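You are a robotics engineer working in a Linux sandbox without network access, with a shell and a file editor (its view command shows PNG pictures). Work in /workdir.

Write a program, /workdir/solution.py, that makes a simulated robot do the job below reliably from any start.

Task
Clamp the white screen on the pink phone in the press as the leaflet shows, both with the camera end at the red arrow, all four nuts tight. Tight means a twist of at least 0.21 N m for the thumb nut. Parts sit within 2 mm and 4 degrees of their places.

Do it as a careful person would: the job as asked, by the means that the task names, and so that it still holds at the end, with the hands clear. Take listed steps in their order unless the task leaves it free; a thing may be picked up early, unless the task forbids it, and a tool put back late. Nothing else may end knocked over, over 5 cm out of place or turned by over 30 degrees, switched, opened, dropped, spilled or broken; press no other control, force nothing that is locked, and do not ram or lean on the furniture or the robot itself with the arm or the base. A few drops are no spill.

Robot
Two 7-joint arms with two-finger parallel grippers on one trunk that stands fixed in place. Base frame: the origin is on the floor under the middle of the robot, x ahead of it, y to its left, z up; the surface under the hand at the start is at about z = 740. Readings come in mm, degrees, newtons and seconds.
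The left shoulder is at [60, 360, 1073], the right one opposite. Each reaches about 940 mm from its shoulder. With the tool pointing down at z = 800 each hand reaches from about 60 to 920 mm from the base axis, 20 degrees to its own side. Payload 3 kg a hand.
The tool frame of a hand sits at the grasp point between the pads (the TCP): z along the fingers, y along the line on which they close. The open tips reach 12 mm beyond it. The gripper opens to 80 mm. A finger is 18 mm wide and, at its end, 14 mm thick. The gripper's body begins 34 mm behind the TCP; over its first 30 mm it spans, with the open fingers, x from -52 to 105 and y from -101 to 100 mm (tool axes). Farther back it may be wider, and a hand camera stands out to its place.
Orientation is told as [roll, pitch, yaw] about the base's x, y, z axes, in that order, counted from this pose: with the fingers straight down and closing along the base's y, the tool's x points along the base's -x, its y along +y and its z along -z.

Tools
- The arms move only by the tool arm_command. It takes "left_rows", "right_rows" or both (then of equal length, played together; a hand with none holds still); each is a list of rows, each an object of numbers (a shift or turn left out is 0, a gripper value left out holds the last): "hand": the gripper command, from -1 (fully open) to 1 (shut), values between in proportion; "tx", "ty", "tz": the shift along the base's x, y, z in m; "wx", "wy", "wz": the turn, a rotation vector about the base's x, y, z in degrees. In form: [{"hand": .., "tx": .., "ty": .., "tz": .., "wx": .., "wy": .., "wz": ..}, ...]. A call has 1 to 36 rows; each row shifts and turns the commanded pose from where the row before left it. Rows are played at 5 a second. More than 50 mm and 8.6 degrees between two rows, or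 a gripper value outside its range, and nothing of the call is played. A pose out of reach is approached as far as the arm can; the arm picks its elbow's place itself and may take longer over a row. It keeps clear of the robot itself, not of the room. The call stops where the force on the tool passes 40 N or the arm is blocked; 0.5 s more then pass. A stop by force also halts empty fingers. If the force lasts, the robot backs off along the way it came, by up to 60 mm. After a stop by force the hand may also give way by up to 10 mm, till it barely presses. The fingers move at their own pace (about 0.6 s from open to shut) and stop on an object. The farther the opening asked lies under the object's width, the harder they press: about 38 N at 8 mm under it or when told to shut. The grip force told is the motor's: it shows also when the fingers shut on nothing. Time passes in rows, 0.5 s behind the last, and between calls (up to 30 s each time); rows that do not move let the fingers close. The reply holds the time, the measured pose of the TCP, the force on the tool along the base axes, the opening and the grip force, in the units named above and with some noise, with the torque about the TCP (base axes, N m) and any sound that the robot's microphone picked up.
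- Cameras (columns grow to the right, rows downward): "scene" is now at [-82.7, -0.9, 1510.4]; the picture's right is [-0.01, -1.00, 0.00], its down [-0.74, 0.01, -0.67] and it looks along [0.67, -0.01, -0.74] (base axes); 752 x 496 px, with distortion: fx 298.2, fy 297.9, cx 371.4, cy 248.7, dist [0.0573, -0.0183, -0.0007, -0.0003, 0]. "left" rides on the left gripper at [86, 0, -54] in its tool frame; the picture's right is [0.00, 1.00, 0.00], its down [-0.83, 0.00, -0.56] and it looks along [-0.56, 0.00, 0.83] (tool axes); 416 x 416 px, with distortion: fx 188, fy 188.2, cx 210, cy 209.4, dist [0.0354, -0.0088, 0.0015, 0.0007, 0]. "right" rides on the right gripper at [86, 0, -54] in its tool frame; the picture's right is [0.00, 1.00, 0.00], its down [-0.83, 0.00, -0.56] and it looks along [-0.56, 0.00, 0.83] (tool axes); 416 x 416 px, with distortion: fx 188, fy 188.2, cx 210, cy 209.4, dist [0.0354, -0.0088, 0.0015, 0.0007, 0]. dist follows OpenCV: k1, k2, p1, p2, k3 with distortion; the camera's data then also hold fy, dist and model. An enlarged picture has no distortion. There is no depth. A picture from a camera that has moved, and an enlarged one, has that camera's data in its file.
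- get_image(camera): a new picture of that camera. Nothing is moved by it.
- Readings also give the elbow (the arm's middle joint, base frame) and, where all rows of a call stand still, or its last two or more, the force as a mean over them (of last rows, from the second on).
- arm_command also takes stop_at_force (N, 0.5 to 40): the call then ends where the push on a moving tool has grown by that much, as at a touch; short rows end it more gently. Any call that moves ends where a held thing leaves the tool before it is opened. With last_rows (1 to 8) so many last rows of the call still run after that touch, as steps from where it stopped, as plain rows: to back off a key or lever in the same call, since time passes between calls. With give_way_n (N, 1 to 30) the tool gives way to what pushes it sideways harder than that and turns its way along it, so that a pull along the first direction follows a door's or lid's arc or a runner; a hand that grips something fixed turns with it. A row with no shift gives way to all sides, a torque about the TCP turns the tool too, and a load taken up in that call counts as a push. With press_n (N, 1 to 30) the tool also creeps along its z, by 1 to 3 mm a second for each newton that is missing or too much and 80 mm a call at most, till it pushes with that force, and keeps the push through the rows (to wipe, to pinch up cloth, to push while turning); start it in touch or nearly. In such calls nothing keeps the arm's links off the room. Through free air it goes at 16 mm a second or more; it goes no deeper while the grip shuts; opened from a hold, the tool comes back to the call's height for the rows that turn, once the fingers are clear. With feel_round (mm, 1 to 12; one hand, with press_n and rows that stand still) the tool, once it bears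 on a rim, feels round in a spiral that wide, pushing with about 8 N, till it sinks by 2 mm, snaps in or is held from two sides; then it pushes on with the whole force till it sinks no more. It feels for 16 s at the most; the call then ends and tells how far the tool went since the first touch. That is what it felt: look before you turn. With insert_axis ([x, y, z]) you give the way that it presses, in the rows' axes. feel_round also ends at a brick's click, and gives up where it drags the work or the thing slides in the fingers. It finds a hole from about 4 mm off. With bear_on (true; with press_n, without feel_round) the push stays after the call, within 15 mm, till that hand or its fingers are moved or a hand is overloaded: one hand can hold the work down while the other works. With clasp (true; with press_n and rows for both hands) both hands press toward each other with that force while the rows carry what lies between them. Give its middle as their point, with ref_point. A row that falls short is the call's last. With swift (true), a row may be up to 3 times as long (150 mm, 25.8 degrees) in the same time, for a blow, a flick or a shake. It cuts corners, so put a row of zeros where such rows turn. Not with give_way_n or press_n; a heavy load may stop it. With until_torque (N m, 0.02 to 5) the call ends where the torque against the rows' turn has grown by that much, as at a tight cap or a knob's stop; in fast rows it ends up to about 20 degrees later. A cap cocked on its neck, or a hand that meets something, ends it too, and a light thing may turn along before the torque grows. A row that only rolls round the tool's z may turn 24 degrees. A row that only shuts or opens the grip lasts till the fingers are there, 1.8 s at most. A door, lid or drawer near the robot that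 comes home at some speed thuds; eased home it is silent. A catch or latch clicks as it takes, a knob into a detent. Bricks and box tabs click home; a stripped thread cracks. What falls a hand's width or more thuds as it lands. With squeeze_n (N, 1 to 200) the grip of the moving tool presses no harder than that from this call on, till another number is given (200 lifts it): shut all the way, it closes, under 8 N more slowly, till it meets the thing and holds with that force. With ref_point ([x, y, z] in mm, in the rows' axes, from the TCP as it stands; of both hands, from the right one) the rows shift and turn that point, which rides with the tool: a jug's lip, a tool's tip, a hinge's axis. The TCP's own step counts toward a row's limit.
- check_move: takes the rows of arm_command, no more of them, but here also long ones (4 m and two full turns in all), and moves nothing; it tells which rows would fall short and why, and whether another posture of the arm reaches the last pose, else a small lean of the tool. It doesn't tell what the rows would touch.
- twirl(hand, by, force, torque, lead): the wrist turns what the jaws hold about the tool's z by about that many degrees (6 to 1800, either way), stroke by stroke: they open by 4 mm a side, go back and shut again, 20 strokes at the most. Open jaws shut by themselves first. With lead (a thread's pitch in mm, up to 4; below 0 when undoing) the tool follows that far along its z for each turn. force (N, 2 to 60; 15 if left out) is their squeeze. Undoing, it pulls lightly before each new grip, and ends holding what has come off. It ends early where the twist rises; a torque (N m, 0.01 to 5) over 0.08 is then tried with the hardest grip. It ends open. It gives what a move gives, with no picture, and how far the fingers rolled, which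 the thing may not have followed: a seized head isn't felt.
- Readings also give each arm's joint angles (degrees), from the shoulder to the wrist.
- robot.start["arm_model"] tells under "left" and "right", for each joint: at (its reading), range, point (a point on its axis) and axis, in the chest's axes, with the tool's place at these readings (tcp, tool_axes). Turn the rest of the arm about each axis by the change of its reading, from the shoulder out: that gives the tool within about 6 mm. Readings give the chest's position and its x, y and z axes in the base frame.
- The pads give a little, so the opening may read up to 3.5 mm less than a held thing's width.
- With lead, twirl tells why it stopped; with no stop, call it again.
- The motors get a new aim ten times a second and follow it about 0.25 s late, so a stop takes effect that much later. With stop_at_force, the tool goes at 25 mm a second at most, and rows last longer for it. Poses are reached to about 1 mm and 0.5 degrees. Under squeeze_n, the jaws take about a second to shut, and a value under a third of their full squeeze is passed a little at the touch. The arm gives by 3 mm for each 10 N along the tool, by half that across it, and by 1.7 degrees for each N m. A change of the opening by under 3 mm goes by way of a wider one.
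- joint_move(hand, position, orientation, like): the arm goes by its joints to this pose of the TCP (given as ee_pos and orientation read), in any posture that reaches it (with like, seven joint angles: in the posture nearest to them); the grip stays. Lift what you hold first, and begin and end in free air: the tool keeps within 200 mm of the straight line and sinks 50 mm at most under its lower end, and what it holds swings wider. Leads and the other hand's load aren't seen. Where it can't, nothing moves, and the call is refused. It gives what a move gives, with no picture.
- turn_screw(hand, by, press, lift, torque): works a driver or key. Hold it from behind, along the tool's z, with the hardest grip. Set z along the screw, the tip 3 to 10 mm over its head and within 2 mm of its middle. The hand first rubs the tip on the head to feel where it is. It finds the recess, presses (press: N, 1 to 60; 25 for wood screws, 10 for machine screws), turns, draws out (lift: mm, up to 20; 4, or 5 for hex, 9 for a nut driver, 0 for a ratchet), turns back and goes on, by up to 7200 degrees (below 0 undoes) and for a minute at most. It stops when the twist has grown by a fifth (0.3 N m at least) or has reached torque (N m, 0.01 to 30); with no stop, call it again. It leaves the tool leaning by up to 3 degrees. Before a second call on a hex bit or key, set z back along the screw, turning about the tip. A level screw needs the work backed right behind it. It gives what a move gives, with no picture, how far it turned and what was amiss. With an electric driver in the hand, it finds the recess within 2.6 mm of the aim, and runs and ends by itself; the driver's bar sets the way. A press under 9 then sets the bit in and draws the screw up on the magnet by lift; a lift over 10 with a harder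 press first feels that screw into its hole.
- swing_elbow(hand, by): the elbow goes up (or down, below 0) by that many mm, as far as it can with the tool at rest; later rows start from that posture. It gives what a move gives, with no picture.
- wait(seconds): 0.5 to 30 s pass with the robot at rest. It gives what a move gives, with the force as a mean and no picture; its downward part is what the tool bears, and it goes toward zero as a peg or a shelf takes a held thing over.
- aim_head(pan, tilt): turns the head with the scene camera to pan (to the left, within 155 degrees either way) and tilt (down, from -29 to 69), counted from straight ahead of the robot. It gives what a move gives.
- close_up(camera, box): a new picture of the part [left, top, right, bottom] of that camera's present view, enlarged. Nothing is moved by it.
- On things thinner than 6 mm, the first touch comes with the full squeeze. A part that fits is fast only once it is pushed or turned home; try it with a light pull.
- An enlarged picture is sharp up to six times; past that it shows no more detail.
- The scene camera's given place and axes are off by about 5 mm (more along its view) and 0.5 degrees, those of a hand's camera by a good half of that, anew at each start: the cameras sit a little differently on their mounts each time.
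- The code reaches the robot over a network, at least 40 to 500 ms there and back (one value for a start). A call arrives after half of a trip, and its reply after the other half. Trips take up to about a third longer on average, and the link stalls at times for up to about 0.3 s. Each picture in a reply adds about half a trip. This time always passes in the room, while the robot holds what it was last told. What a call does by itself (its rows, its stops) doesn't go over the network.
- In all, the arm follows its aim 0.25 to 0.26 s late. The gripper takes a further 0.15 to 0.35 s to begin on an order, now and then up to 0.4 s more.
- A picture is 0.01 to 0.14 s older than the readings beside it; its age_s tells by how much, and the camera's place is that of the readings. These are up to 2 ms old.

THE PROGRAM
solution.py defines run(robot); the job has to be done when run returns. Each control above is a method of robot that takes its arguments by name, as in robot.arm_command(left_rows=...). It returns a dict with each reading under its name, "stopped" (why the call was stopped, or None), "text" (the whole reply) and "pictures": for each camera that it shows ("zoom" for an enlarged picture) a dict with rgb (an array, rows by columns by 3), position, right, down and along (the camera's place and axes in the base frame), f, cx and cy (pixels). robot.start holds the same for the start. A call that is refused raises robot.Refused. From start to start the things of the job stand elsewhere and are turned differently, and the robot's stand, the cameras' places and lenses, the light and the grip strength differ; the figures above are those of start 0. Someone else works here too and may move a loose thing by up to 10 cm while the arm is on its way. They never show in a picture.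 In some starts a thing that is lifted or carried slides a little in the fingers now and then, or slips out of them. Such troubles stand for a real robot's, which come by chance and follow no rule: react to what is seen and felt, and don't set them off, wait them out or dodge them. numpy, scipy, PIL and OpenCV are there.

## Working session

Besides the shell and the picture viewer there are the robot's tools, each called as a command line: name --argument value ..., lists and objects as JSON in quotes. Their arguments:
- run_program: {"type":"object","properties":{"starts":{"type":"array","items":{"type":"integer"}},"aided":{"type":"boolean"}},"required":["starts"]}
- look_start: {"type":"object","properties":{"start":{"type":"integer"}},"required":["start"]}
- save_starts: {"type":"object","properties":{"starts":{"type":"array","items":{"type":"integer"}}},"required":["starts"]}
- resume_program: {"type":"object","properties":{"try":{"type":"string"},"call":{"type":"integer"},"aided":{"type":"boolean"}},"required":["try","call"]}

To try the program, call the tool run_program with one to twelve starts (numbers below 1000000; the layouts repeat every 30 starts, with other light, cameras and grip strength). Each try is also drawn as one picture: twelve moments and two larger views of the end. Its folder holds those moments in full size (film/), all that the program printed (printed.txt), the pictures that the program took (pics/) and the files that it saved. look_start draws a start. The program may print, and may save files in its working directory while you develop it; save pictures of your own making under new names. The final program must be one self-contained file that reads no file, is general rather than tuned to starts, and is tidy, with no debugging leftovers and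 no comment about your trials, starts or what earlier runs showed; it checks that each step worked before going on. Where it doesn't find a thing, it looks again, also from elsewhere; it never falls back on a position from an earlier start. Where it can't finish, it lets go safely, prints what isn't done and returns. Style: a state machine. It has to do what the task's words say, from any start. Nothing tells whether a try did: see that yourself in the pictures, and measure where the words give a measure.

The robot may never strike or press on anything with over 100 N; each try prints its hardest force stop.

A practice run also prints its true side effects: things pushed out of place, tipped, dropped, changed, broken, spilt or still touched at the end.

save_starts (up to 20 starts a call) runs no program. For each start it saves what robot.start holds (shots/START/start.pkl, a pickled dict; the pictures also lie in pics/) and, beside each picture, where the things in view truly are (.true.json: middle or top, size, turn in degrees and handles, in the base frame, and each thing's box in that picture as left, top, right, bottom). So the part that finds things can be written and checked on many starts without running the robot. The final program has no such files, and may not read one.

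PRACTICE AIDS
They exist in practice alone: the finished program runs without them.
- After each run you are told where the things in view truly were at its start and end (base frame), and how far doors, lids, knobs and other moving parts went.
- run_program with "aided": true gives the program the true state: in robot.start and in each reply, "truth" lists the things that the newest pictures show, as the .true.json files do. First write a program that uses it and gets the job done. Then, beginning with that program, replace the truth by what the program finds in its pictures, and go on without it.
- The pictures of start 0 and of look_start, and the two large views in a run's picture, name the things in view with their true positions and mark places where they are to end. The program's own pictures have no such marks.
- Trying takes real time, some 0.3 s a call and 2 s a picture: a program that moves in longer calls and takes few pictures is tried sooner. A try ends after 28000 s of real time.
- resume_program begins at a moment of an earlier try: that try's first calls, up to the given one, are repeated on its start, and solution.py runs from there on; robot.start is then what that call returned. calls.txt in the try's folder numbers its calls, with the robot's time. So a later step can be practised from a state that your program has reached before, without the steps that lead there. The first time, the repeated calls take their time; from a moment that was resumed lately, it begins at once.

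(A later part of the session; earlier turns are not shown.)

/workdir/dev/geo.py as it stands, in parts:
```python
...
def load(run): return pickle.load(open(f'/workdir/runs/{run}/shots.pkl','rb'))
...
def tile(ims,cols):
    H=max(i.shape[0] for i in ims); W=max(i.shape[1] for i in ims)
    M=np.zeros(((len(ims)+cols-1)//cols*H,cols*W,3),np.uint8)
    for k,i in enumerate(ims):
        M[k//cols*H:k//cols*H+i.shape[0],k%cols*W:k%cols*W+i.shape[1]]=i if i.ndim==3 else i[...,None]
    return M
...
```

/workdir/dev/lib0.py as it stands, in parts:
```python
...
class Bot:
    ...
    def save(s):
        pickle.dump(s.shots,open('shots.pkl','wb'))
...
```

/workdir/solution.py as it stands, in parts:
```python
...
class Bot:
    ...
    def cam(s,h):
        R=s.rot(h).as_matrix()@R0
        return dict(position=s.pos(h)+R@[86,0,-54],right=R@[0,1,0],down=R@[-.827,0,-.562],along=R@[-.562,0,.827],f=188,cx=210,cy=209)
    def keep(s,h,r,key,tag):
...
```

```bash
cd /workdir
cat > dev/p1_geometry.py <<'E'
"""Clamp the screen on the phone in the screen press, in the order of the leaflet.

Lengths are in mm, angles in degrees, forces in N; poses are in the robot's base frame
unless a name says otherwise.
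"""
import itertools
import math
from dataclasses import dataclass

import cv2
import numpy as np
from scipy.ndimage import map_coordinates, maximum_filter1d
from scipy.optimize import least_squares
from scipy.spatial import ConvexHull
from scipy.spatial.transform import Rotation


# --------------------------------------------------------------------------- geometry

X, Y, Z = np.eye(3)


def turn(rotation_vector):
    return Rotation.from_rotvec(rotation_vector, degrees=True).as_matrix()


def wrap(angle, period=360.0):
    return (angle + period / 2) % period - period / 2


def unit(vectors):
    return vectors / np.maximum(np.linalg.norm(vectors, axis=-1, keepdims=True), 1e-9)


def angle_between(a, b):
    return math.degrees(math.acos(np.clip(np.dot(a, b), -1, 1)))


class Pose:
    """A rigid placement. `pose * other` chains two poses or carries points."""

    def __init__(self, p=(0, 0, 0), R=None):
        self.p = np.array(p, float)
        self.R = np.eye(3) if R is None else np.array(R, float)

    @staticmethod
    def level(x, y, z, yaw):
        return Pose((x, y, z), turn(Z * yaw))

    def __mul__(self, other):
        if isinstance(other, Pose):
            return Pose(self * other.p, self.R @ other.R)
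        return np.asarray(other, float) @ self.R.T + self.p

    def inverse(self):
        return Pose(-self.R.T @ self.p, self.R.T)

    def moved(self, shift=(0, 0, 0), rotation=(0, 0, 0)):
        """Shifted, and turned about its own origin, along the axes of the outer frame."""
        return Pose(self.p + shift, turn(rotation) @ self.R)

    def at_height(self, z):
        return Pose((self.p[0], self.p[1], z), self.R)

    def rotation_to(self, other):
        return Rotation.from_matrix(other.R @ self.R.T).as_rotvec(degrees=True)

    def gap_to(self, other):
        return float(np.linalg.norm(other.p[:2] - self.p[:2]))

    @property
    def yaw(self):
        return math.degrees(math.atan2(self.R[1, 0], self.R[0, 0]))

    @property
    def tilt(self):
        return angle_between(self.R[:, 2], Z)


class Solid:
    """A convex body, given by its corners."""

    def __init__(self, corners):
        self.corners = np.array(corners, float)
        hull = ConvexHull(self.corners)
        self.planes = np.unique(hull.equations.round(6), axis=0)
        self.edges = []
        for i, neighbours in enumerate(hull.neighbors):
            for j in neighbours:
                one, other = hull.equations[i, :3], hull.equations[j, :3]
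                if i < j and one @ other < 0.999:
                    a, b = np.intersect1d(hull.simplices[i], hull.simplices[j])
                    self.edges.append((self.corners[a], self.corners[b], one, other))

    def distance(self, points):
        """A lower bound of each point's distance; below 0 inside."""
        return (points @ self.planes[:, :3].T + self.planes[:, 3]).max(axis=1)

    def first_hit(self, eye, points, grown=0.0):
        """Where the ray from the eye (0) through each point (1) enters; inf if it misses."""
        start = self.planes[:, :3] @ eye + self.planes[:, 3] - grown
        rate = (points - eye) @ self.planes[:, :3].T
        rate[np.abs(rate) < 1e-9] = 1e-9
        crossing = -start / rate
        enter = np.where(rate < 0, crossing, -np.inf).max(axis=1)
        leave = np.where(rate > 0, crossing, np.inf).min(axis=1)
        return np.where((enter < leave) & (leave > 0), enter, np.inf)


def prism(outline, low, high):
    return Solid([(x, y, z) for x, y in outline for z in (low, high)])


def rectangle(half_x, half_y, x=0.0, y=0.0):
    return [(x + sx * half_x, y + sy * half_y) for sx, sy in ((1, 1), (-1, 1), (-1, -1), (1, -1))]


def rounded_rectangle(half_x, half_y, radius):
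    return rectangle(half_x, half_y - radius) + rectangle(half_x - radius, half_y)


def circle(radius, x=0.0, y=0.0, sides=12, phase=0.0):
    angles = np.radians(phase + np.arange(sides) * 360 / sides)
    return list(zip(x + radius * np.cos(angles), y + radius * np.sin(angles)))


def drawn(outline, z):
    """The edges of a figure on a face that looks up."""
    corners = [np.array([x, y, z], float) for x, y in outline]
    return [(a, b, Z, Z) for a, b in zip(corners, corners[1:] + corners[:1])]


class Shape:
    """A thing as convex solids, with sample points on the edges that a camera can find."""

    def __init__(self, solids, edges=None, spacing=2.0, yellow=False):
        self.solids, self.yellow = solids, yellow
        self.corners = np.vstack([solid.corners for solid in solids])
        self.low, self.high = self.corners.min(axis=0), self.corners.max(axis=0)
        self.middle = (self.low + self.high) / 2
        self.radius = np.linalg.norm(self.high - self.low) / 2
        if edges is None:
            edges = [edge for solid in solids for edge in solid.edges]
        samples = []
        for a, b, one, other in edges:
            length = np.linalg.norm(b - a)
            count = max(1, int((length - 2) / spacing))
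            for offset in (np.arange(count) - (count - 1) / 2) * spacing:
                samples.append(((a + b) / 2 + offset * unit(b - a), unit(b - a), one, other))
        self.points, self.tangents, self.face_a, self.face_b = np.array(samples).transpose(1, 0, 2)


# --------------------------------------------------------------------------- the kit

TABLE_Z = 740.0
SIGNS = ((1, 1), (-1, 1), (-1, -1), (1, -1))

# The press: origin in the middle of its top face, x towards the red arrow.
PRESS_THICKNESS = 14.0
SOCKETS = [(64.0 * sx, 31.0 * sy) for sx, sy in SIGNS]
SOCKET_DEPTH = 5.0
POSTS = [(30.0 * sx, 48.0 * sy) for sx, sy in SIGNS]
POST_HEIGHT = 56.0
ARROW = [(80.0, 12.0), (80.0, -12.0), (92.5, 0.0)]
SOCKET_EDGES = [edge for x, y in SOCKETS for edge in drawn(rectangle(10.25, 10.25, x, y), 0)]
PRESS_SLAB = prism(rounded_rectangle(95, 65, 6), -PRESS_THICKNESS, 0)
POST_SOLIDS = [prism(circle(radius, x, y), 0, height) for x, y in POSTS
               for radius, height in ((5.5, 30), (4.0, POST_HEIGHT))]


def long_edges(solid):
    """The level edges of a slab, without its rounded corners."""
    return [edge for edge in solid.edges
            if abs(edge[0][2] - edge[1][2]) < 0.1 and np.linalg.norm(edge[0] - edge[1]) > 12]


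def slab(half_width, thickness, radius, marks=()):
    body = prism(rounded_rectangle(62, half_width, radius), 0, thickness)
    return Shape([body], long_edges(body) + [e for mark in marks for e in drawn(mark, thickness)], 2.5)


def corner_stop():
    """A square foot with two walls, on its +x and +y sides, bevelled at the top."""
    profile = ((10, 5), (10, 31), (1, 31), (-1.5, 26), (-1.5, 5))
    wall = np.array([(x, y, z) for x, z in profile for y in (-10, 10)], float)
    foot = prism(rectangle(9.85, 9.85), 0.6, 5)
    return Shape([foot, Solid(wall), Solid(wall[:, [1, 0, 2]])], spacing=1.5, yellow=True)


EMPTY_PRESS = Shape([PRESS_SLAB] + POST_SOLIDS, SOCKET_EDGES)
PRESS = Shape([PRESS_SLAB] + POST_SOLIDS,
              [e for e in long_edges(PRESS_SLAB) if e[0][2] == 0] + drawn(ARROW, 0), 2.5)

# The parts: origin in the middle of the underside, x towards the camera end.
SHAPES = {
    "corner stop": corner_stop(),
    "black pad": slab(29, 5, 6),
    "phone": slab(29, 8, 7),
    "screen": slab(29, 3, 7),
    "red pad": slab(29, 5, 6),
    "pressure plate": slab(29, 10, 6),
    "clamp bar": slab(10, 10, 0.5, [circle(4.8, x) for x in (-48, 48)]),
    "thumb nut": Shape([prism(circle(14.3, phase=15), 0.2, 13.8)], yellow=True),
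}
LAYERS = ("black pad", "phone", "screen", "red pad", "pressure plate")

# The leaflet: origin in the middle of its foot, leaning away along x.
LEAFLET_SIZE = (420.0, 297.0)
LEAFLET_LEAN = 31.0


def on_leaflet(across, up):
    lean = math.radians(LEAFLET_LEAN)
    across, up = np.broadcast_arrays(across, up)
    return np.stack([up * math.sin(lean), across, up * math.cos(lean)], axis=-1).reshape(-1, 3)


# --------------------------------------------------------------------------- the gripper

TOOL_DOWN = np.diag([-1.0, 1.0, -1.0])
FINGER_TIP = 12.0
MOUNT = Pose((86, 0, -54), np.array([[0, 1, 0], [-0.8271, 0, -0.5621], [-0.5621, 0, 0.8271]]).T)
PALM = [
    Solid([(x, y, z) for z, half in ((-34, 19), (-100, 32)) for x, y in rectangle(half, 102)]),
    prism(rectangle(13, 18, x=-40), -86, -44),
    prism(circle(90), -250, -100),
]
CAMERA_BODY = prism(rectangle(19, 15, x=87), -90, -38)


def fingers(opening):
    """Both fingers in the tool's frame, each as its pad and its shank."""
    solids = []
    for side in (1, -1):
        def ring(z, half_x, inner, outer):
            return [(x, side * (opening / 2 + y), z) for x in (-half_x, half_x) for y in (inner, outer)]
        solids.append(Solid(ring(FINGER_TIP, 9, 0, 14) + ring(-7, 9, 0, 15)))
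        solids.append(Solid(ring(-7, 9, 6, 15) + ring(-26, 11, 10, 27) + ring(-34, 11, 10, 27)))
    return solids


E
cat > dev/p2_vision.py <<'E'
# --------------------------------------------------------------------------- pictures

class View:
    """One picture with the pose of its camera and whatever hides part of it."""

    def __init__(self, picture, pose=None, hidden_by=()):
        axes = np.array([picture["right"], picture["down"], picture["along"]], float).T
        self.pose = pose or Pose(picture["position"], Rotation.from_matrix(axes).as_matrix())
        self.hidden_by = list(hidden_by)
        self.rgb = cv2.GaussianBlur(np.asarray(picture["rgb"], np.float32), (0, 0), 0.8)
        self.size = np.array(self.rgb.shape[1::-1])
        self.focal = np.array([picture["f"], picture.get("fy", picture["f"])], float)
        self.centre = np.array([picture["cx"], picture["cy"]], float)
        self.distortion = np.array(picture.get("dist", np.zeros(5)), float)

    def project(self, points, pose=None):
        local = (pose or self.pose).inverse() * points
        flat = local[..., :2] / np.maximum(local[..., 2:], 1.0)
        if self.distortion.any():
            k1, k2, p1, p2 = self.distortion[:4]
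            x, y = flat[..., 0], flat[..., 1]
            r2 = np.minimum(x * x + y * y, 3.0)
            gain = 1 + k1 * r2 + k2 * r2 * r2
            flat = np.stack([x * gain + 2 * p1 * x * y + p2 * (r2 + 2 * x * x),
                             y * gain + 2 * p2 * x * y + p1 * (r2 + 2 * y * y)], axis=-1)
        return self.centre + self.focal * flat

    def on_plane(self, pixel, z):
        matrix = np.array([[self.focal[0], 0, self.centre[0]], [0, self.focal[1], self.centre[1]], [0, 0, 1]])
        flat = cv2.undistortPoints(np.array([[pixel]], float), matrix, self.distortion)[0, 0]
        ray = self.pose.R @ np.append(flat, 1)
        return self.pose.p + ray * (z - self.pose.p[2]) / min(ray[2], -1e-3)

    def pixels_per_mm(self, point):
        return self.focal[0] / max(1.0, (point - self.pose.p) @ self.pose.R[:, 2])

    def inside(self, pixels, margin=2):
        return ((pixels > margin) & (pixels < self.size - 1 - margin)).all(axis=-1)

    def sees(self, points):
        free = self.inside(self.project(points))
        for pose, solid in self.hidden_by:
            local = pose.inverse()
            free &= solid.first_hit(local * self.pose.p, local * points, grown=1.0) > 1
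        return free

    def sample(self, pixels):
        where = [pixels[..., 1], pixels[..., 0]]
        return np.stack([map_coordinates(self.rgb[..., c], where, order=1, mode="nearest")
                         for c in range(3)], axis=-1)

    def colours(self, points):
        """The colours of those of the points that are in sight."""
        return self.sample(self.project(points[self.sees(points)]))

    def grey(self):
        """The colour of neutral grey in this picture, taken from the table and the press."""
        pixels = self.rgb[::4, ::4].reshape(-1, 3) + 1
        spread = np.ptp(pixels, axis=1) / pixels.max(axis=1)
        plain = pixels[(spread <= max(0.25, np.quantile(spread, 0.1))) & (pixels.min(axis=1) > 50)]
        return np.median(plain if len(plain) else pixels, axis=0)


def yellowness(rgb):
    return 0.4 * rgb[..., 0] + 0.6 * rgb[..., 1] - rgb[..., 2]


def patch(x_range, y_range, z, step=1.0):
    x, y = np.meshgrid(np.arange(x_range[0], x_range[1] + 1e-6, step),
                       np.arange(y_range[0], y_range[1] + 1e-6, step))
    return np.stack([x, y, np.full_like(x, z)], axis=-1).reshape(-1, 3).astype(float)


# --------------------------------------------------------------------------- fitting shapes

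class EdgeProbe:
    """Short lines across the edges of a shape, where a view would show them at a pose."""

    STEP = 0.5

    def __init__(self, view, shape, pose, reach_mm):
        self.view = view
        eye = pose.inverse() * view.pose.p
        sight = unit(eye - shape.points)
        facing_a, facing_b = ((sight * face).sum(axis=1) > 0.02 for face in (shape.face_a, shape.face_b))
        outward = unit(np.cross(shape.tangents, sight))
        outward *= np.where((outward * (shape.face_a + shape.face_b)).sum(axis=1) < 0, -1, 1)[:, None]
        usable = (facing_a ^ facing_b) if shape.yellow else (facing_a | facing_b)
        for solid in shape.solids:
            if shape.yellow:
                usable &= np.isinf(solid.first_hit(eye, shape.points + 0.4 * outward))
            else:
                usable &= solid.first_hit(eye, shape.points, grown=0.3) > 0.97
        usable &= view.sees(pose * shape.points)
        self.points = shape.points[usable]
        self.pixels = view.project(pose * self.points)
        along = unit(view.project(pose * (self.points + 0.2 * shape.tangents[usable])) - self.pixels)
        across = view.project(pose * (self.points + 0.2 * outward[usable])) - self.pixels
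        self.normals = unit(across - along * (across * along).sum(axis=1, keepdims=True))
        self.scale = view.pixels_per_mm(pose * shape.middle)
        self.half = int(max(2.0, reach_mm * self.scale) / self.STEP) + 1
        offsets = np.arange(-self.half - 2, self.half + 3) * self.STEP
        lines = self.pixels[:, None] + offsets[:, None] * self.normals[:, None]
        colour = np.mean([view.sample(lines + k * along[:, None]) for k in (-1.2, 0, 1.2)], axis=0)
        inner, outer = colour[:, :-4], colour[:, 4:]
        if shape.yellow:
            self.strength = np.maximum(0, yellowness(inner) - yellowness(outer)) / 30
        else:
            self.strength = np.linalg.norm(inner - outer, axis=2) / (0.05 * (inner + outer).mean(axis=2) + 5)

    def shift(self, pose, camera=None):
        """How far, in pixels, each point lies along its line when the shape is at this pose."""
        return ((self.view.project(pose * self.points, camera) - self.pixels) * self.normals).sum(axis=1)

    def find(self):
        """Notes where each line crosses its best edge, and whether there is one."""
        offsets = np.arange(-self.half, self.half + 1)
        weighted = self.strength * np.exp(-0.7 * (offsets / self.half) ** 2)
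        best = np.clip(weighted.argmax(axis=1), 1, 2 * self.half - 1)
        before, peak, after = (self.strength[np.arange(len(best)), best + k] for k in (-1, 0, 1))
        fraction = np.clip(0.5 * (before - after) / np.minimum(before - 2 * peak + after, -1e-6), -1, 1)
        self.found = (best - self.half + fraction) * self.STEP
        self.good = (peak > 0.6) & (peak >= np.maximum(before, after) * 0.97)
        return self

    def errors(self, pose, camera=None):
        return ((self.shift(pose, camera) - self.found) / self.scale)[self.good]


def twisted(pose, pivot, twist):
    """The pose shifted by twist[:3] and turned by twist[3:] about the pivot."""
    rotation = turn(twist[3:])
    return Pose(pivot + twist[:3] + rotation @ (pose.p - pivot), rotation @ pose.R)


def freedoms(shift=(0, 0, 0), rotation=(0, 0, 0), axes=np.eye(3)):
    """The twists by which a pose may be wrong: so many mm along, and degrees about, three axes."""
    rows = [np.append(axes[:, i] * size, np.zeros(3)) for i, size in enumerate(shift) if size]
    rows += [np.append(np.zeros(3), axes[:, i] * size) for i, size in enumerate(rotation) if size]
    return np.array(rows)


def search_pose(views, shape, pose, free):
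    """The pose within three freedoms at which the shape's edges lie on most edges in the views."""
    pivot = pose * shape.middle
    steps = np.linspace(-1, 1, 21)
    grid = np.array(list(itertools.product(steps, repeat=len(free))), np.float32)
    sizes = np.linalg.norm(free[:, :3], axis=1) + np.radians(np.linalg.norm(free[:, 3:], axis=1)) * shape.radius
    votes = -0.5 * (grid ** 2).sum(axis=1)
    for view in views:
        probe = EdgeProbe(view, shape, pose, sizes.sum())
        if not len(probe.points):
            continue
        slopes = np.array([probe.shift(twisted(pose, pivot, 0.1 * twist)) * 10 for twist in free], np.float32)
        slack = max(1, round(0.05 * sizes.max() * probe.scale / probe.STEP))
        support = maximum_filter1d(np.tanh(0.6 * probe.strength), 2 * slack + 1, axis=1)
        index = np.clip(np.rint(grid @ slopes / probe.STEP).astype(int) + probe.half, 0, 2 * probe.half)
        votes = votes + support[np.arange(len(support)), index].sum(axis=1)
    return twisted(pose, pivot, grid[votes.argmax()] @ free)


def refine_pose(views, shape, pose, free, reaches=(1.5, 0.8, 0.5)):
    """The nearby pose that fits the edges best, and the share of the edges that agree with it."""
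    start, pivot = pose, pose * shape.middle
    amounts = np.zeros(len(free))
    for reach in reaches:
        probes = [EdgeProbe(view, shape, pose, reach).find() for view in views]
        if sum(probe.good.sum() for probe in probes) < 10:
            return pose, 0.0

        def residuals(trial):
            moved = twisted(start, pivot, trial @ free)
            return np.concatenate([probe.errors(moved) for probe in probes] + [0.15 * trial])

        amounts = least_squares(residuals, amounts, loss="soft_l1", f_scale=0.15).x
        pose = twisted(start, pivot, amounts @ free)
    agreeing = sum((np.abs(probe.errors(pose)) < max(0.45, 1.2 / probe.scale)).sum() for probe in probes)
    return pose, agreeing / sum(len(probe.points) for probe in probes)


def fit_pose(views, shape, pose, wide, fine=None):
    """Searches within the wide freedoms, then refines with the fine ones added."""
    pose = search_pose(views, shape, pose, wide)
    pose = search_pose(views, shape, pose, 0.25 * wide)
    return refine_pose(views, shape, pose, wide if fine is None else np.vstack([wide, fine]))


def on_table(shift, yaw):
    return freedoms((shift, shift, 0), (0, 0, yaw))


# --------------------------------------------------------------------------- finding things

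@dataclass
class Part:
    """A part of the kit at a pose, with the share of its edges that a picture confirmed."""
    name: str
    pose: Pose
    quality: float = 0.0

    @property
    def shape(self):
        return SHAPES[self.name]

    @property
    def middle(self):
        return self.pose * self.shape.middle

    def gap_to(self, other):
        return float(np.linalg.norm((self.middle - other.middle)[:2]))


def find_rectangles(view, centre, reach, patterns):
    """For each pattern (rectangles, height), the poses near the centre where its edges show best."""
    size = 1.6
    count = int(reach / size)
    axis = np.arange(-count, count + 1, dtype=np.float32) * size
    grid = np.stack(np.meshgrid(axis, axis, [0], indexing="ij"), axis=-1)[:, :, 0]
    results = []
    for rectangles, z, wanted in patterns:
        pixels = view.project(grid + (centre[0], centre[1], z)).astype(np.float32)
        top = cv2.remap(view.rgb, pixels[..., 0], pixels[..., 1], cv2.INTER_LINEAR, borderMode=cv2.BORDER_REPLICATE)
        candidates = []
        for yaw in np.arange(-90, 90, 2.5):
            upright = cv2.warpAffine(top, cv2.getRotationMatrix2D((count, count), -yaw, 1), top.shape[:2])
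            level = 0.3 * upright.mean(axis=2) + 12
            steps = [np.linalg.norm(np.roll(upright, 1, k) - np.roll(upright, -1, k), axis=2) / level
                     for k in (0, 1)]
            edges = [cv2.dilate(np.tanh(1.5 * np.maximum(0, steps[k] - steps[1 - k])),
                                np.ones((3, 1) if k == 0 else (1, 3))) for k in (0, 1)]
            sides = []
            for half_x, half_y, x, y in rectangles:
                ends = cv2.blur(edges[0], (int(1.7 * half_y / size) | 1, 1))
                flanks = cv2.blur(edges[1], (1, int(1.7 * half_x / size) | 1))
                for sign in (1, -1):
                    sides.append(np.roll(ends, (-round((x + sign * half_x) / size), -round(y / size)), (0, 1)))
                    sides.append(np.roll(flanks, (-round(x / size), -round((y + sign * half_y) / size)), (0, 1)))
            score = np.mean(np.sqrt(np.maximum(sides, 0)), axis=0)
            peaks = np.argwhere((score == cv2.dilate(score, np.ones((9, 9)))) & (score > 0.55))
            candidates += [(score[i, j], yaw, axis[i], axis[j]) for i, j in peaks]
        poses = []
        for _, yaw, x, y in sorted(candidates, reverse=True)[:600]:
            pose = Pose.level(centre[0], centre[1], z, yaw) * Pose((x, y, 0))
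            if len(poses) < wanted and all(pose.gap_to(other) > 8 for other in poses):
                poses.append(pose)
        results.append(poses)
    return results


def hue_name(colour, grey):
    red, green, blue = colour / grey
    if blue > 1.9 * red and blue > 1.2 * green and blue > 0.4:
        return "blue"
    if red > 1.7 * max(green, blue) and blue > 0.7 * green and red > 0.5:
        return "red"
    if red > 1.25 * green and blue > 1.08 * green and red > 0.6:
        return "pink"
    if max(red, green, blue) < 0.62:
        return "dark"
    return "light" if max(red, green, blue) < 1.3 * min(red, green, blue) else "other"


SLAB_COLOURS = {
    "black pad": ("dark", "dark"), "phone": ("dark", "pink"), "screen": ("dark", "light"),
    "red pad": ("red", "red"), "pressure plate": ("light", "light"), "clamp bar": ("blue", "blue"),
}


def slab_name(view, top, half_width):
    """Which flat part has its top face at this pose, by the colours of its middle and its ends."""
    across = (-0.6 * half_width, 0.6 * half_width)
    middle = view.colours(top * patch((-35, 15), across, 0, 2)), view.colours(top * patch((-15, 35), across, 0, 2))
    ends = np.vstack([view.colours(top * patch(span, across, 0)) for span in ((-60.5, -58.5), (58.5, 60.5))])
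    if len(ends) < 10 or min(map(len, middle)) < 10:
        return None
    grey = view.grey()
    seen = hue_name(np.median(np.vstack(middle), axis=0), grey), hue_name(np.median(ends, axis=0), grey)
    return next((name for name, colours in SLAB_COLOURS.items()
                 if colours == seen and SHAPES[name].high[1] == half_width), None)


def camera_end_sign(view, part):
    """+1 if the camera end of the phone or screen is at the pose's +x end, -1 if not, 0 if unclear."""
    z = part.shape.high[2]
    scores = []
    for end in (part.pose, part.pose * Pose.level(0, 0, 0, 180)):
        if part.name == "phone":
            colours = view.colours(end * patch((34, 56), (-24, 24), z - 1)) / view.grey()
            green = colours[:, 1] > 1.25 * colours[:, 0]
            scores.append(3 * green.mean() if len(colours) > 100 else None)
        else:
            bezel = view.colours(end * patch((54, 59), (-10, 10), z, 0.5)).mean(axis=1)
            scores.append(1 - np.quantile(bezel, 0.08) / np.quantile(bezel, 0.8) if len(bezel) > 100 else None)
    if None in scores or abs(scores[0] - scores[1]) < 0.12:
        return 0
    return 1 if scores[0] > scores[1] else -1


def find_slabs(view, centre, reach, z):
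    """The flat parts that lie with their undersides at about this height."""
    parts = []
    patterns = [([(62, half_width, 0, 0)], z + 6, 14) for half_width in (29, 10)]
    for half_width, tops in zip((29, 10), find_rectangles(view, centre, reach, patterns)):
        for top in tops:
            outline = slab(half_width, 0.2, 6)
            top, _ = fit_pose([view], outline, top, on_table(4, 3))
            name = slab_name(view, top, half_width)
            if name:
                pose = top.at_height(z)
                pose, quality = fit_pose([view], SHAPES[name], pose, on_table(7, 3))
                parts.append(Part(name, pose, quality))
    kept = []
    for part in sorted(parts, key=lambda part: -part.quality):
        if part.quality > 0.55 and all(part.gap_to(other) > 18 for other in kept):
            kept.append(part)
    return kept


def arrow_redness(view, pose):
    colours = view.colours(pose * patch((81, 86), (-4, 4), 0)) + 1
    return float(np.mean(colours[:, 0] > 1.5 * colours[:, 1])) if len(colours) else 0.0


def find_press(view, centre, reach, z, empty):
    """The pose of the press, known by its outline and its red arrow, or None."""
    rectangles = [(95, 65, 0, 0)] + ([(10.25, 10.25, x, y) for x, y in SOCKETS] if empty else [])
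    for pose in find_rectangles(view, centre, reach, [(rectangles, z, 8)])[0]:
        for turned in (pose, pose * Pose.level(0, 0, 0, 180)):
            turned, quality = fit_pose([view], EMPTY_PRESS if empty else PRESS, turned, on_table(6, 3))
            if quality > 0.5 and arrow_redness(view, turned) > 0.5:
                return turned
    return None


def find_leaflet(view, press):
    """The pose at which the leaflet's white margin stands out best behind the press."""
    width, height = LEAFLET_SIZE

    def border(inset):
        across, up = np.linspace(-0.47, 0.47, 14) * width, np.linspace(0.05, 0.95, 10) * height
        return np.vstack([on_leaflet(across, inset), on_leaflet(across, height - inset),
                          on_leaflet(width / 2 - inset, up), on_leaflet(inset - width / 2, up)])

    def best(around, reach, step, yaws):
        places = patch((-reach[0], reach[0]), (-reach[1], reach[1]), 0, step) + around
        scored = []
        for yaw in yaws:
            inner, outer = (view.project(border(inset) @ turn(Z * yaw).T + places[:, None]).astype(np.float32)
                            for inset in (4, -4))
            shown = view.inside(inner) & view.inside(outer)
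            inner, outer = (cv2.remap(view.rgb, p[..., 0], p[..., 1], cv2.INTER_LINEAR) for p in (inner, outer))
            paper = np.median(inner[:, :14], axis=1, keepdims=True)
            odd_inside, odd_outside = (np.minimum(np.linalg.norm(c - paper, axis=2) / 30, 1) for c in (inner, outer))
            score = ((odd_outside - odd_inside) * shown).mean(axis=1) * (paper.mean(axis=(1, 2)) > brightness)
            scored.append((score.max(), yaw, *places[score.argmax()]))
        score, yaw, x, y, z = max(scored)
        return score, Pose.level(x, y, z, yaw)

    brightness = 0.9 * view.grey().mean()
    _, pose = best(press.p + (210, 0, -PRESS_THICKNESS), (140, 250), 5, np.arange(-26, 27, 1.5))
    score, pose = best(pose.p, (8, 8), 1, pose.yaw + np.arange(-2, 2.1, 0.4))
    return pose if score > 0.3 else None


# The faces that a small part can rest on, as turns from upright.
RESTING_TURNS = {
    "corner stop": [(0, 0, 0), (90, 0, 0), (-90, 0, 0), (0, 90, 0), (0, -90, 0), (180, 0, 0)],
    "thumb nut": [(0, 0, 0), (90, 0, 0)],
}


def resting_pose(name, rotation, x, y, z, yaw):
    """The pose of a part that rests on a surface, with its middle over (x, y)."""
    shape = SHAPES[name]
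    matrix = turn(Z * yaw) @ turn(rotation)
    drop = 0 if not any(rotation) else (shape.corners @ matrix.T)[:, 2].min()
    return Pose(np.array([x, y, z - drop]) - (matrix @ shape.middle) * (1, 1, 0), matrix)


def silhouette(view, shape, pose, origin, size):
    mask = np.zeros(size[::-1], np.uint8)
    for solid in shape.solids:
        hull = cv2.convexHull(np.rint((view.project(pose * solid.corners) - origin) * 16).astype(np.int32))
        cv2.fillConvexPoly(mask, hull, 1, shift=4)
    return mask


def yellow_mask(view):
    red, green, blue = np.moveaxis(view.rgb / view.grey() + 0.02, 2, 0)
    return ((blue < 0.58 * green) & (green > 0.62 * red) & (green < 1.1 * red) & (red > 0.3)).astype(np.uint8)


def match_small_part(view, mask, pixel, z, fallen):
    """The stop or nut whose silhouette explains the yellow round this pixel best."""
    place = view.on_plane(pixel, z + 12)
    scale = view.pixels_per_mm(place)
    half, slack = int(30 * scale) + 4, int(16 * scale)
    padded = cv2.copyMakeBorder(mask, *[half + slack] * 4, cv2.BORDER_CONSTANT).astype(np.float32)
    column, row = np.rint(pixel).astype(int)
    window = padded[row:row + 2 * (half + slack) + 1, column:column + 2 * (half + slack) + 1]
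    rim = np.ones((2 * max(1, round(2 * scale)) + 1,) * 2, np.uint8)
    matches = []
    for name, rotations in RESTING_TURNS.items():
        for rotation in rotations if fallen else rotations[:1]:
            span = 360 if name == "corner stop" else 180 if any(rotation) else 30
            for yaw in range(0, span, 15):
                pose = resting_pose(name, rotation, place[0], place[1], z, yaw)
                body = silhouette(view, SHAPES[name], pose, (column - half, row - half), (2 * half + 1,) * 2)
                ring = cv2.dilate(body, rim) - body
                template = (body / max(1, body.sum()) - 0.4 * ring / max(1, ring.sum())).astype(np.float32)
                _, score, _, offset = cv2.minMaxLoc(cv2.matchTemplate(window, template, cv2.TM_CCORR))
                shift = view.on_plane(np.add(pixel, offset) - slack, z + 12) - place
                matches.append((score, len(matches), name, pose.moved(shift)))
    parts = []
    for score, _, name, pose in sorted(matches, reverse=True)[:8]:
        if score > 0.65:
            pose, quality = refine_pose([view], SHAPES[name], pose, on_table(4, 15), (2.5, 1.5, 0.8, 0.5))
            parts.append(Part(name, pose, quality))
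    return max(parts, key=lambda part: part.quality, default=None)


def find_small_parts(view, z, wanted, fallen=False):
    """The stops and nuts in a view, at those places for which wanted(place) holds."""
    mask = yellow_mask(view)
    unexplained = mask.copy()
    parts = []
    for _ in range(40):
        filled = cv2.morphologyEx(unexplained, cv2.MORPH_CLOSE, np.ones((3, 3), np.uint8))
        count, labels, stats, centres = cv2.connectedComponentsWithStats(filled)
        blobs = []
        for i in range(1, count):
            place = view.on_plane(centres[i], z + 12)
            area = stats[i, cv2.CC_STAT_AREA] / view.pixels_per_mm(place) ** 2
            if 220 < area < 7000 and wanted(place):
                blobs.append((area, i))
        if not blobs:
            break
        area, i = min(blobs)
        blob = (labels == i).astype(np.uint8)
        pixel = centres[i] if area < 1100 else cv2.minMaxLoc(cv2.distanceTransform(blob, cv2.DIST_L2, 3))[3]
        part = match_small_part(view, mask, np.array(pixel, float), z, fallen)
        if part and part.quality > 0.5 and all(part.gap_to(other) > 15 for other in parts):
            parts.append(part)
            blob = cv2.dilate(silhouette(view, part.shape, part.pose, (0, 0), tuple(view.size)), np.ones((5, 5)))
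        unexplained[blob > 0] = 0
    return parts


E
cat > dev/build.py <<'E'
import sys,os
d='/workdir/dev/'
src=''.join(open(d+f).read() for f in ['p1_geometry.py','p2_vision.py','p3_arm.py','p4_job.py'] if os.path.exists(d+f))
open(d+'sol.py','w').write(src)
for f in sys.argv[1:]: src+='\n\n'+open(d+f).read()
open('/workdir/solution.py','w').write(src)
E
cat > dev/t_scene.py <<'E'
import sol,json,time,geo,sys
from sol import *
def truth(s):
    T={}
    for c in ['scene','left','right']:
        for t in json.load(open(f'/workdir/shots/{s}/pics/000_{c}.true.json'))['things']: T[(t['name'],tuple(t['centre']))]=t
    return list(T.values())
def draw(im,v,shape,pose,col):
    for so in shape.solids:
        for a,b,_,_ in so.edges:
            p=np.rint(v.project(pose*np.array([a,b]))*16).astype(int); cv2.line(im,tuple(p[0]),tuple(p[1]),col,1,cv2.LINE_AA,4)
if __name__=='__main__':
  ims=[]
  for s in range(10):
    pic=geo.load(f'007_start{s}')[1]; v=View(pic); T=truth(s); t0=time.time()
    c=v.on_plane(v.size/2,750)
    P=find_press(v,c,400,754,True); t1=time.time()
    L=find_leaflet(v,P); t2=time.time()
    parts=find_slabs(v,P.p+[-60,0,0],420,755); t3=time.time()
    parts+=find_small_parts(v,740,lambda p:(L.inverse()*p)[0]<0); t4=time.time()
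    print(s,'press',P.p.round(),round(P.yaw,1),'reach',[round(np.hypot(P.p[0]-60,P.p[1]-y)) for y in(360,-360)],'leaf',L and (L.p.round(),round(L.yaw,1)),np.diff([t0,t1,t2,t3,t4]).round(1))
    o=[]
    for p in parts:
        t=min(T,key=lambda t:np.hypot(*(p.middle-t['centre'])[:2])+1000*('board' in t['name']))
        ok=p.name.split()[-1] in t['name'] and ('pad' not in p.name or p.name.split()[0] in t['name'])
        per={'thumb nut':30,'corner stop':360}.get(p.name,180)
        o.append(f"{p.name.split()[-1]}{'' if ok else '!!WRONG'} {np.hypot(*(p.middle-t['centre'])[:2]):.0f} {wrap(p.pose.yaw-t['yaw'],per):.0f} q{p.quality:.2f}")
    print('   ',len(parts),'|'.join(o))
E
cd dev; python3 build.py; python3 t_scene.py
```

```text
Traceback (most recent call last):
  File "/workdir/dev/t_scene.py", line 20, in <module>
    parts+=find_small_parts(v,740,lambda p:(L.inverse()*p)[0]<0); t4=time.time()
           ~~~~~~~~~~~~~~~~^^^^^^^^^^^^^^^^^^^^^^^^^^^^^^^^^^^^^
  File "/workdir/dev/sol.py", line 675, in find_small_parts
    if 220 < area < 7000 and wanted(place):
                             ~~~~~~^^^^^^^
  File "/workdir/dev/t_scene.py", line 20, in <lambda>
    parts+=find_small_parts(v,740,lambda p:(L.inverse()*p)[0]<0); t4=time.time()
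                                            ^^^^^^^^^
AttributeError: 'NoneType' object has no attribute 'inverse'
```

```bash
cd /workdir/dev; cat > /tmp/t.py <<'E'
import sys; sys.path.insert(0,'/workdir/dev')
import sol,geo,re
src=open('/workdir/dev/sol.py').read().replace("return pose if score > 0.3 else None","print(score); return pose")
exec(src)
ims=[]
for s in (0,4,6,7):
    pic=geo.load(f'007_start{s}')[1]; v=View(pic)
    P=find_press(v,v.on_plane(v.size/2,750),400,754,True); L=find_leaflet(v,P); print(P.p,P.yaw,L.p,L.yaw,v.grey())
    im=pic['rgb'].copy()
    cv2.polylines(im,[np.rint(v.project(L*on_leaflet([-210,210,210,-210],[0,0,297,297]))).astype(np.int32)],True,(255,0,0))
    ims.append(im[:330])
geo.save(geo.tile(ims,2))
E
python3 /tmp/t.py
```

```text
0.27680472
[713.43258648 -17.53194527 754.        ] -90.38437440956635 [1013.43258648  -36.53194527  740.        ] -6.9 [137.30621 137.02866 134.82483]
0.41664538
[622.82249095  36.71759514 754.        ] -89.61801163969878 [803.82249095  94.71759514 740.        ] -7.699999999999999 [139.56512  129.49799  119.666214]
0.42563733
[668.55430671 -80.64084916 754.        ] -90.1430366761605 [828.55430671 -77.64084916 740.        ] -2.7000000000000006 [176.69643 160.98009 141.3895 ]
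0.41113797
[667.70446139 -81.64740954 754.        ] -90.24743472870081 [811.70446139 -62.64740954 740.        ] -10.999999999999996 [ 97.950294 102.11921   99.28905 ]
```

View /workdir/pics/m.png

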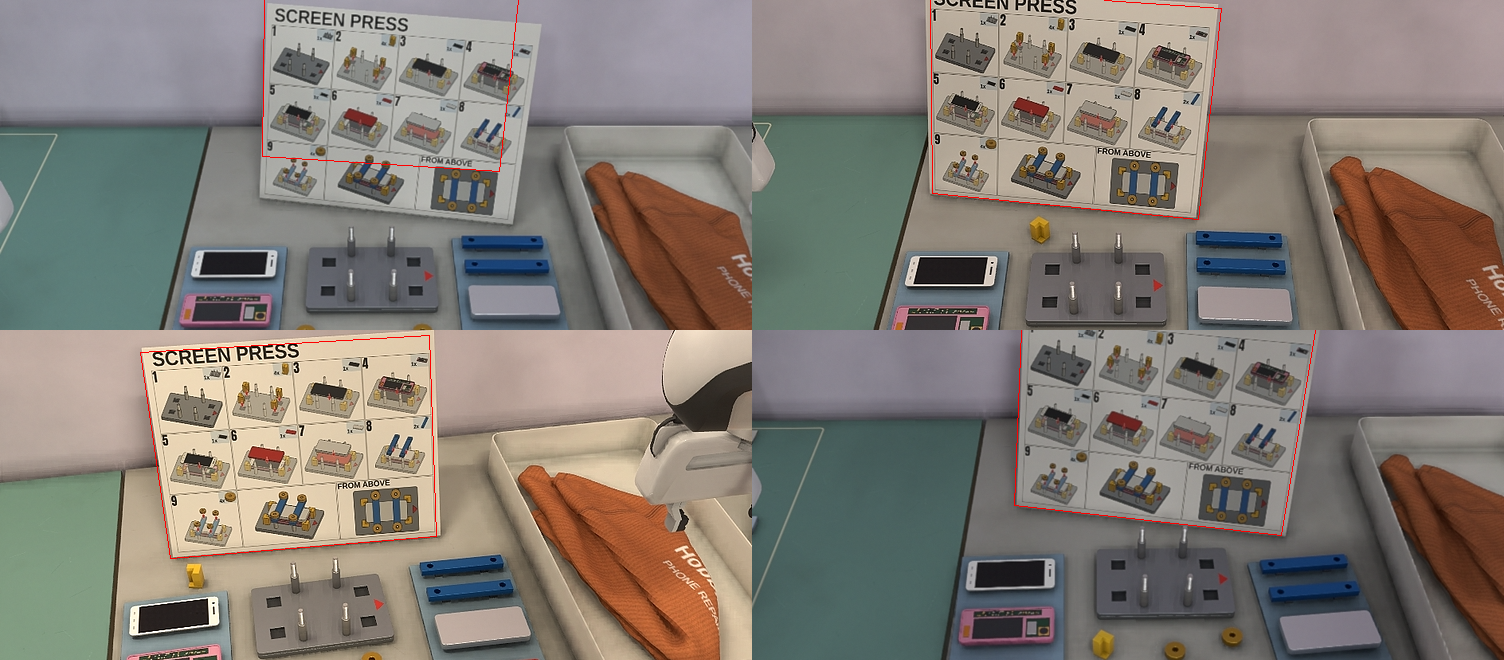

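```bash
cd /workdir; ls -la . dev runs
```

```text
.:
total 64
drwxr-xr-x  7 agent agent  4096 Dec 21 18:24 .
drwxr-xr-x 22 root  root   4096 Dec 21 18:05 ..
drwxr-xr-x  2 agent agent  4096 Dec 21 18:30 dev
drwxr-xr-x  2 agent agent  4096 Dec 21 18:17 pics
drwxr-xr-x 18 agent agent  4096 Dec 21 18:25 runs
drwxr-xr-x 12 agent agent  4096 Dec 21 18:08 shots
-rw-r--r--  1 agent agent 31318 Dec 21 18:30 solution.py
drwxr-xr-x  3 agent agent  4096 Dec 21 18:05 start0

dev:
total 108
drwxr-xr-x 2 agent agent  4096 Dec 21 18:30 .
drwxr-xr-x 7 agent agent  4096 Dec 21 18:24 ..
-rw-r--r-- 1 agent agent   280 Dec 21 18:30 build.py
-rw-r--r-- 1 agent agent  1675 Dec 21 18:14 fit1.py
-rw-r--r-- 1 agent agent  1937 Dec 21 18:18 fit2.py
-rw-r--r-- 1 agent agent  5196 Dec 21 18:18 geo.py
-rw-r--r-- 1 agent agent  3161 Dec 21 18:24 lib0.py
-rw-r--r-- 1 agent agent   721 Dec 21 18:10 mont.py
-rw-r--r-- 1 agent agent  9076 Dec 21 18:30 p1_geometry.py
-rw-r--r-- 1 agent agent 22242 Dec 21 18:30 p2_vision.py
-rw-r--r-- 1 agent agent 31318 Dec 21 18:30 sol.py
-rw-r--r-- 1 agent agent  1567 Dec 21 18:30 t_scene.py

runs:
total 72
drwxr-xr-x 18 agent agent 4096 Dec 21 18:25 .
drwxr-xr-x  7 agent agent 4096 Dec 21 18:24 ..
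drwxr-xr-x  4 agent agent 4096 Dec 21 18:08 002_start0
drwxr-xr-x  4 agent agent 4096 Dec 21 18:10 003_start0
drwxr-xr-x  4 agent agent 4096 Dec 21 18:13 004_start0
drwxr-xr-x  4 agent agent 4096 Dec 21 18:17 005_start0
drwxr-xr-x  4 agent agent 4096 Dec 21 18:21 006_start0
drwxr-xr-x  4 agent agent 4096 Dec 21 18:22 007_start0
drwxr-xr-x  4 agent agent 4096 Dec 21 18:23 007_start1
drwxr-xr-x  4 agent agent 4096 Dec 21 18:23 007_start2
drwxr-xr-x  4 agent agent 4096 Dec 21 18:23 007_start3
drwxr-xr-x  4 agent agent 4096 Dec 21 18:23 007_start4
drwxr-xr-x  4 agent agent 4096 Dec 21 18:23 007_start5
drwxr-xr-x  4 agent agent 4096 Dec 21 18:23 007_start6
drwxr-xr-x  4 agent agent 4096 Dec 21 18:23 007_start7
drwxr-xr-x  4 agent agent 4096 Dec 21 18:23 007_start8
drwxr-xr-x  4 agent agent 4096 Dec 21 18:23 007_start9
drwxr-xr-x  4 agent agent 4096 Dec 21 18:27 008_start0
```

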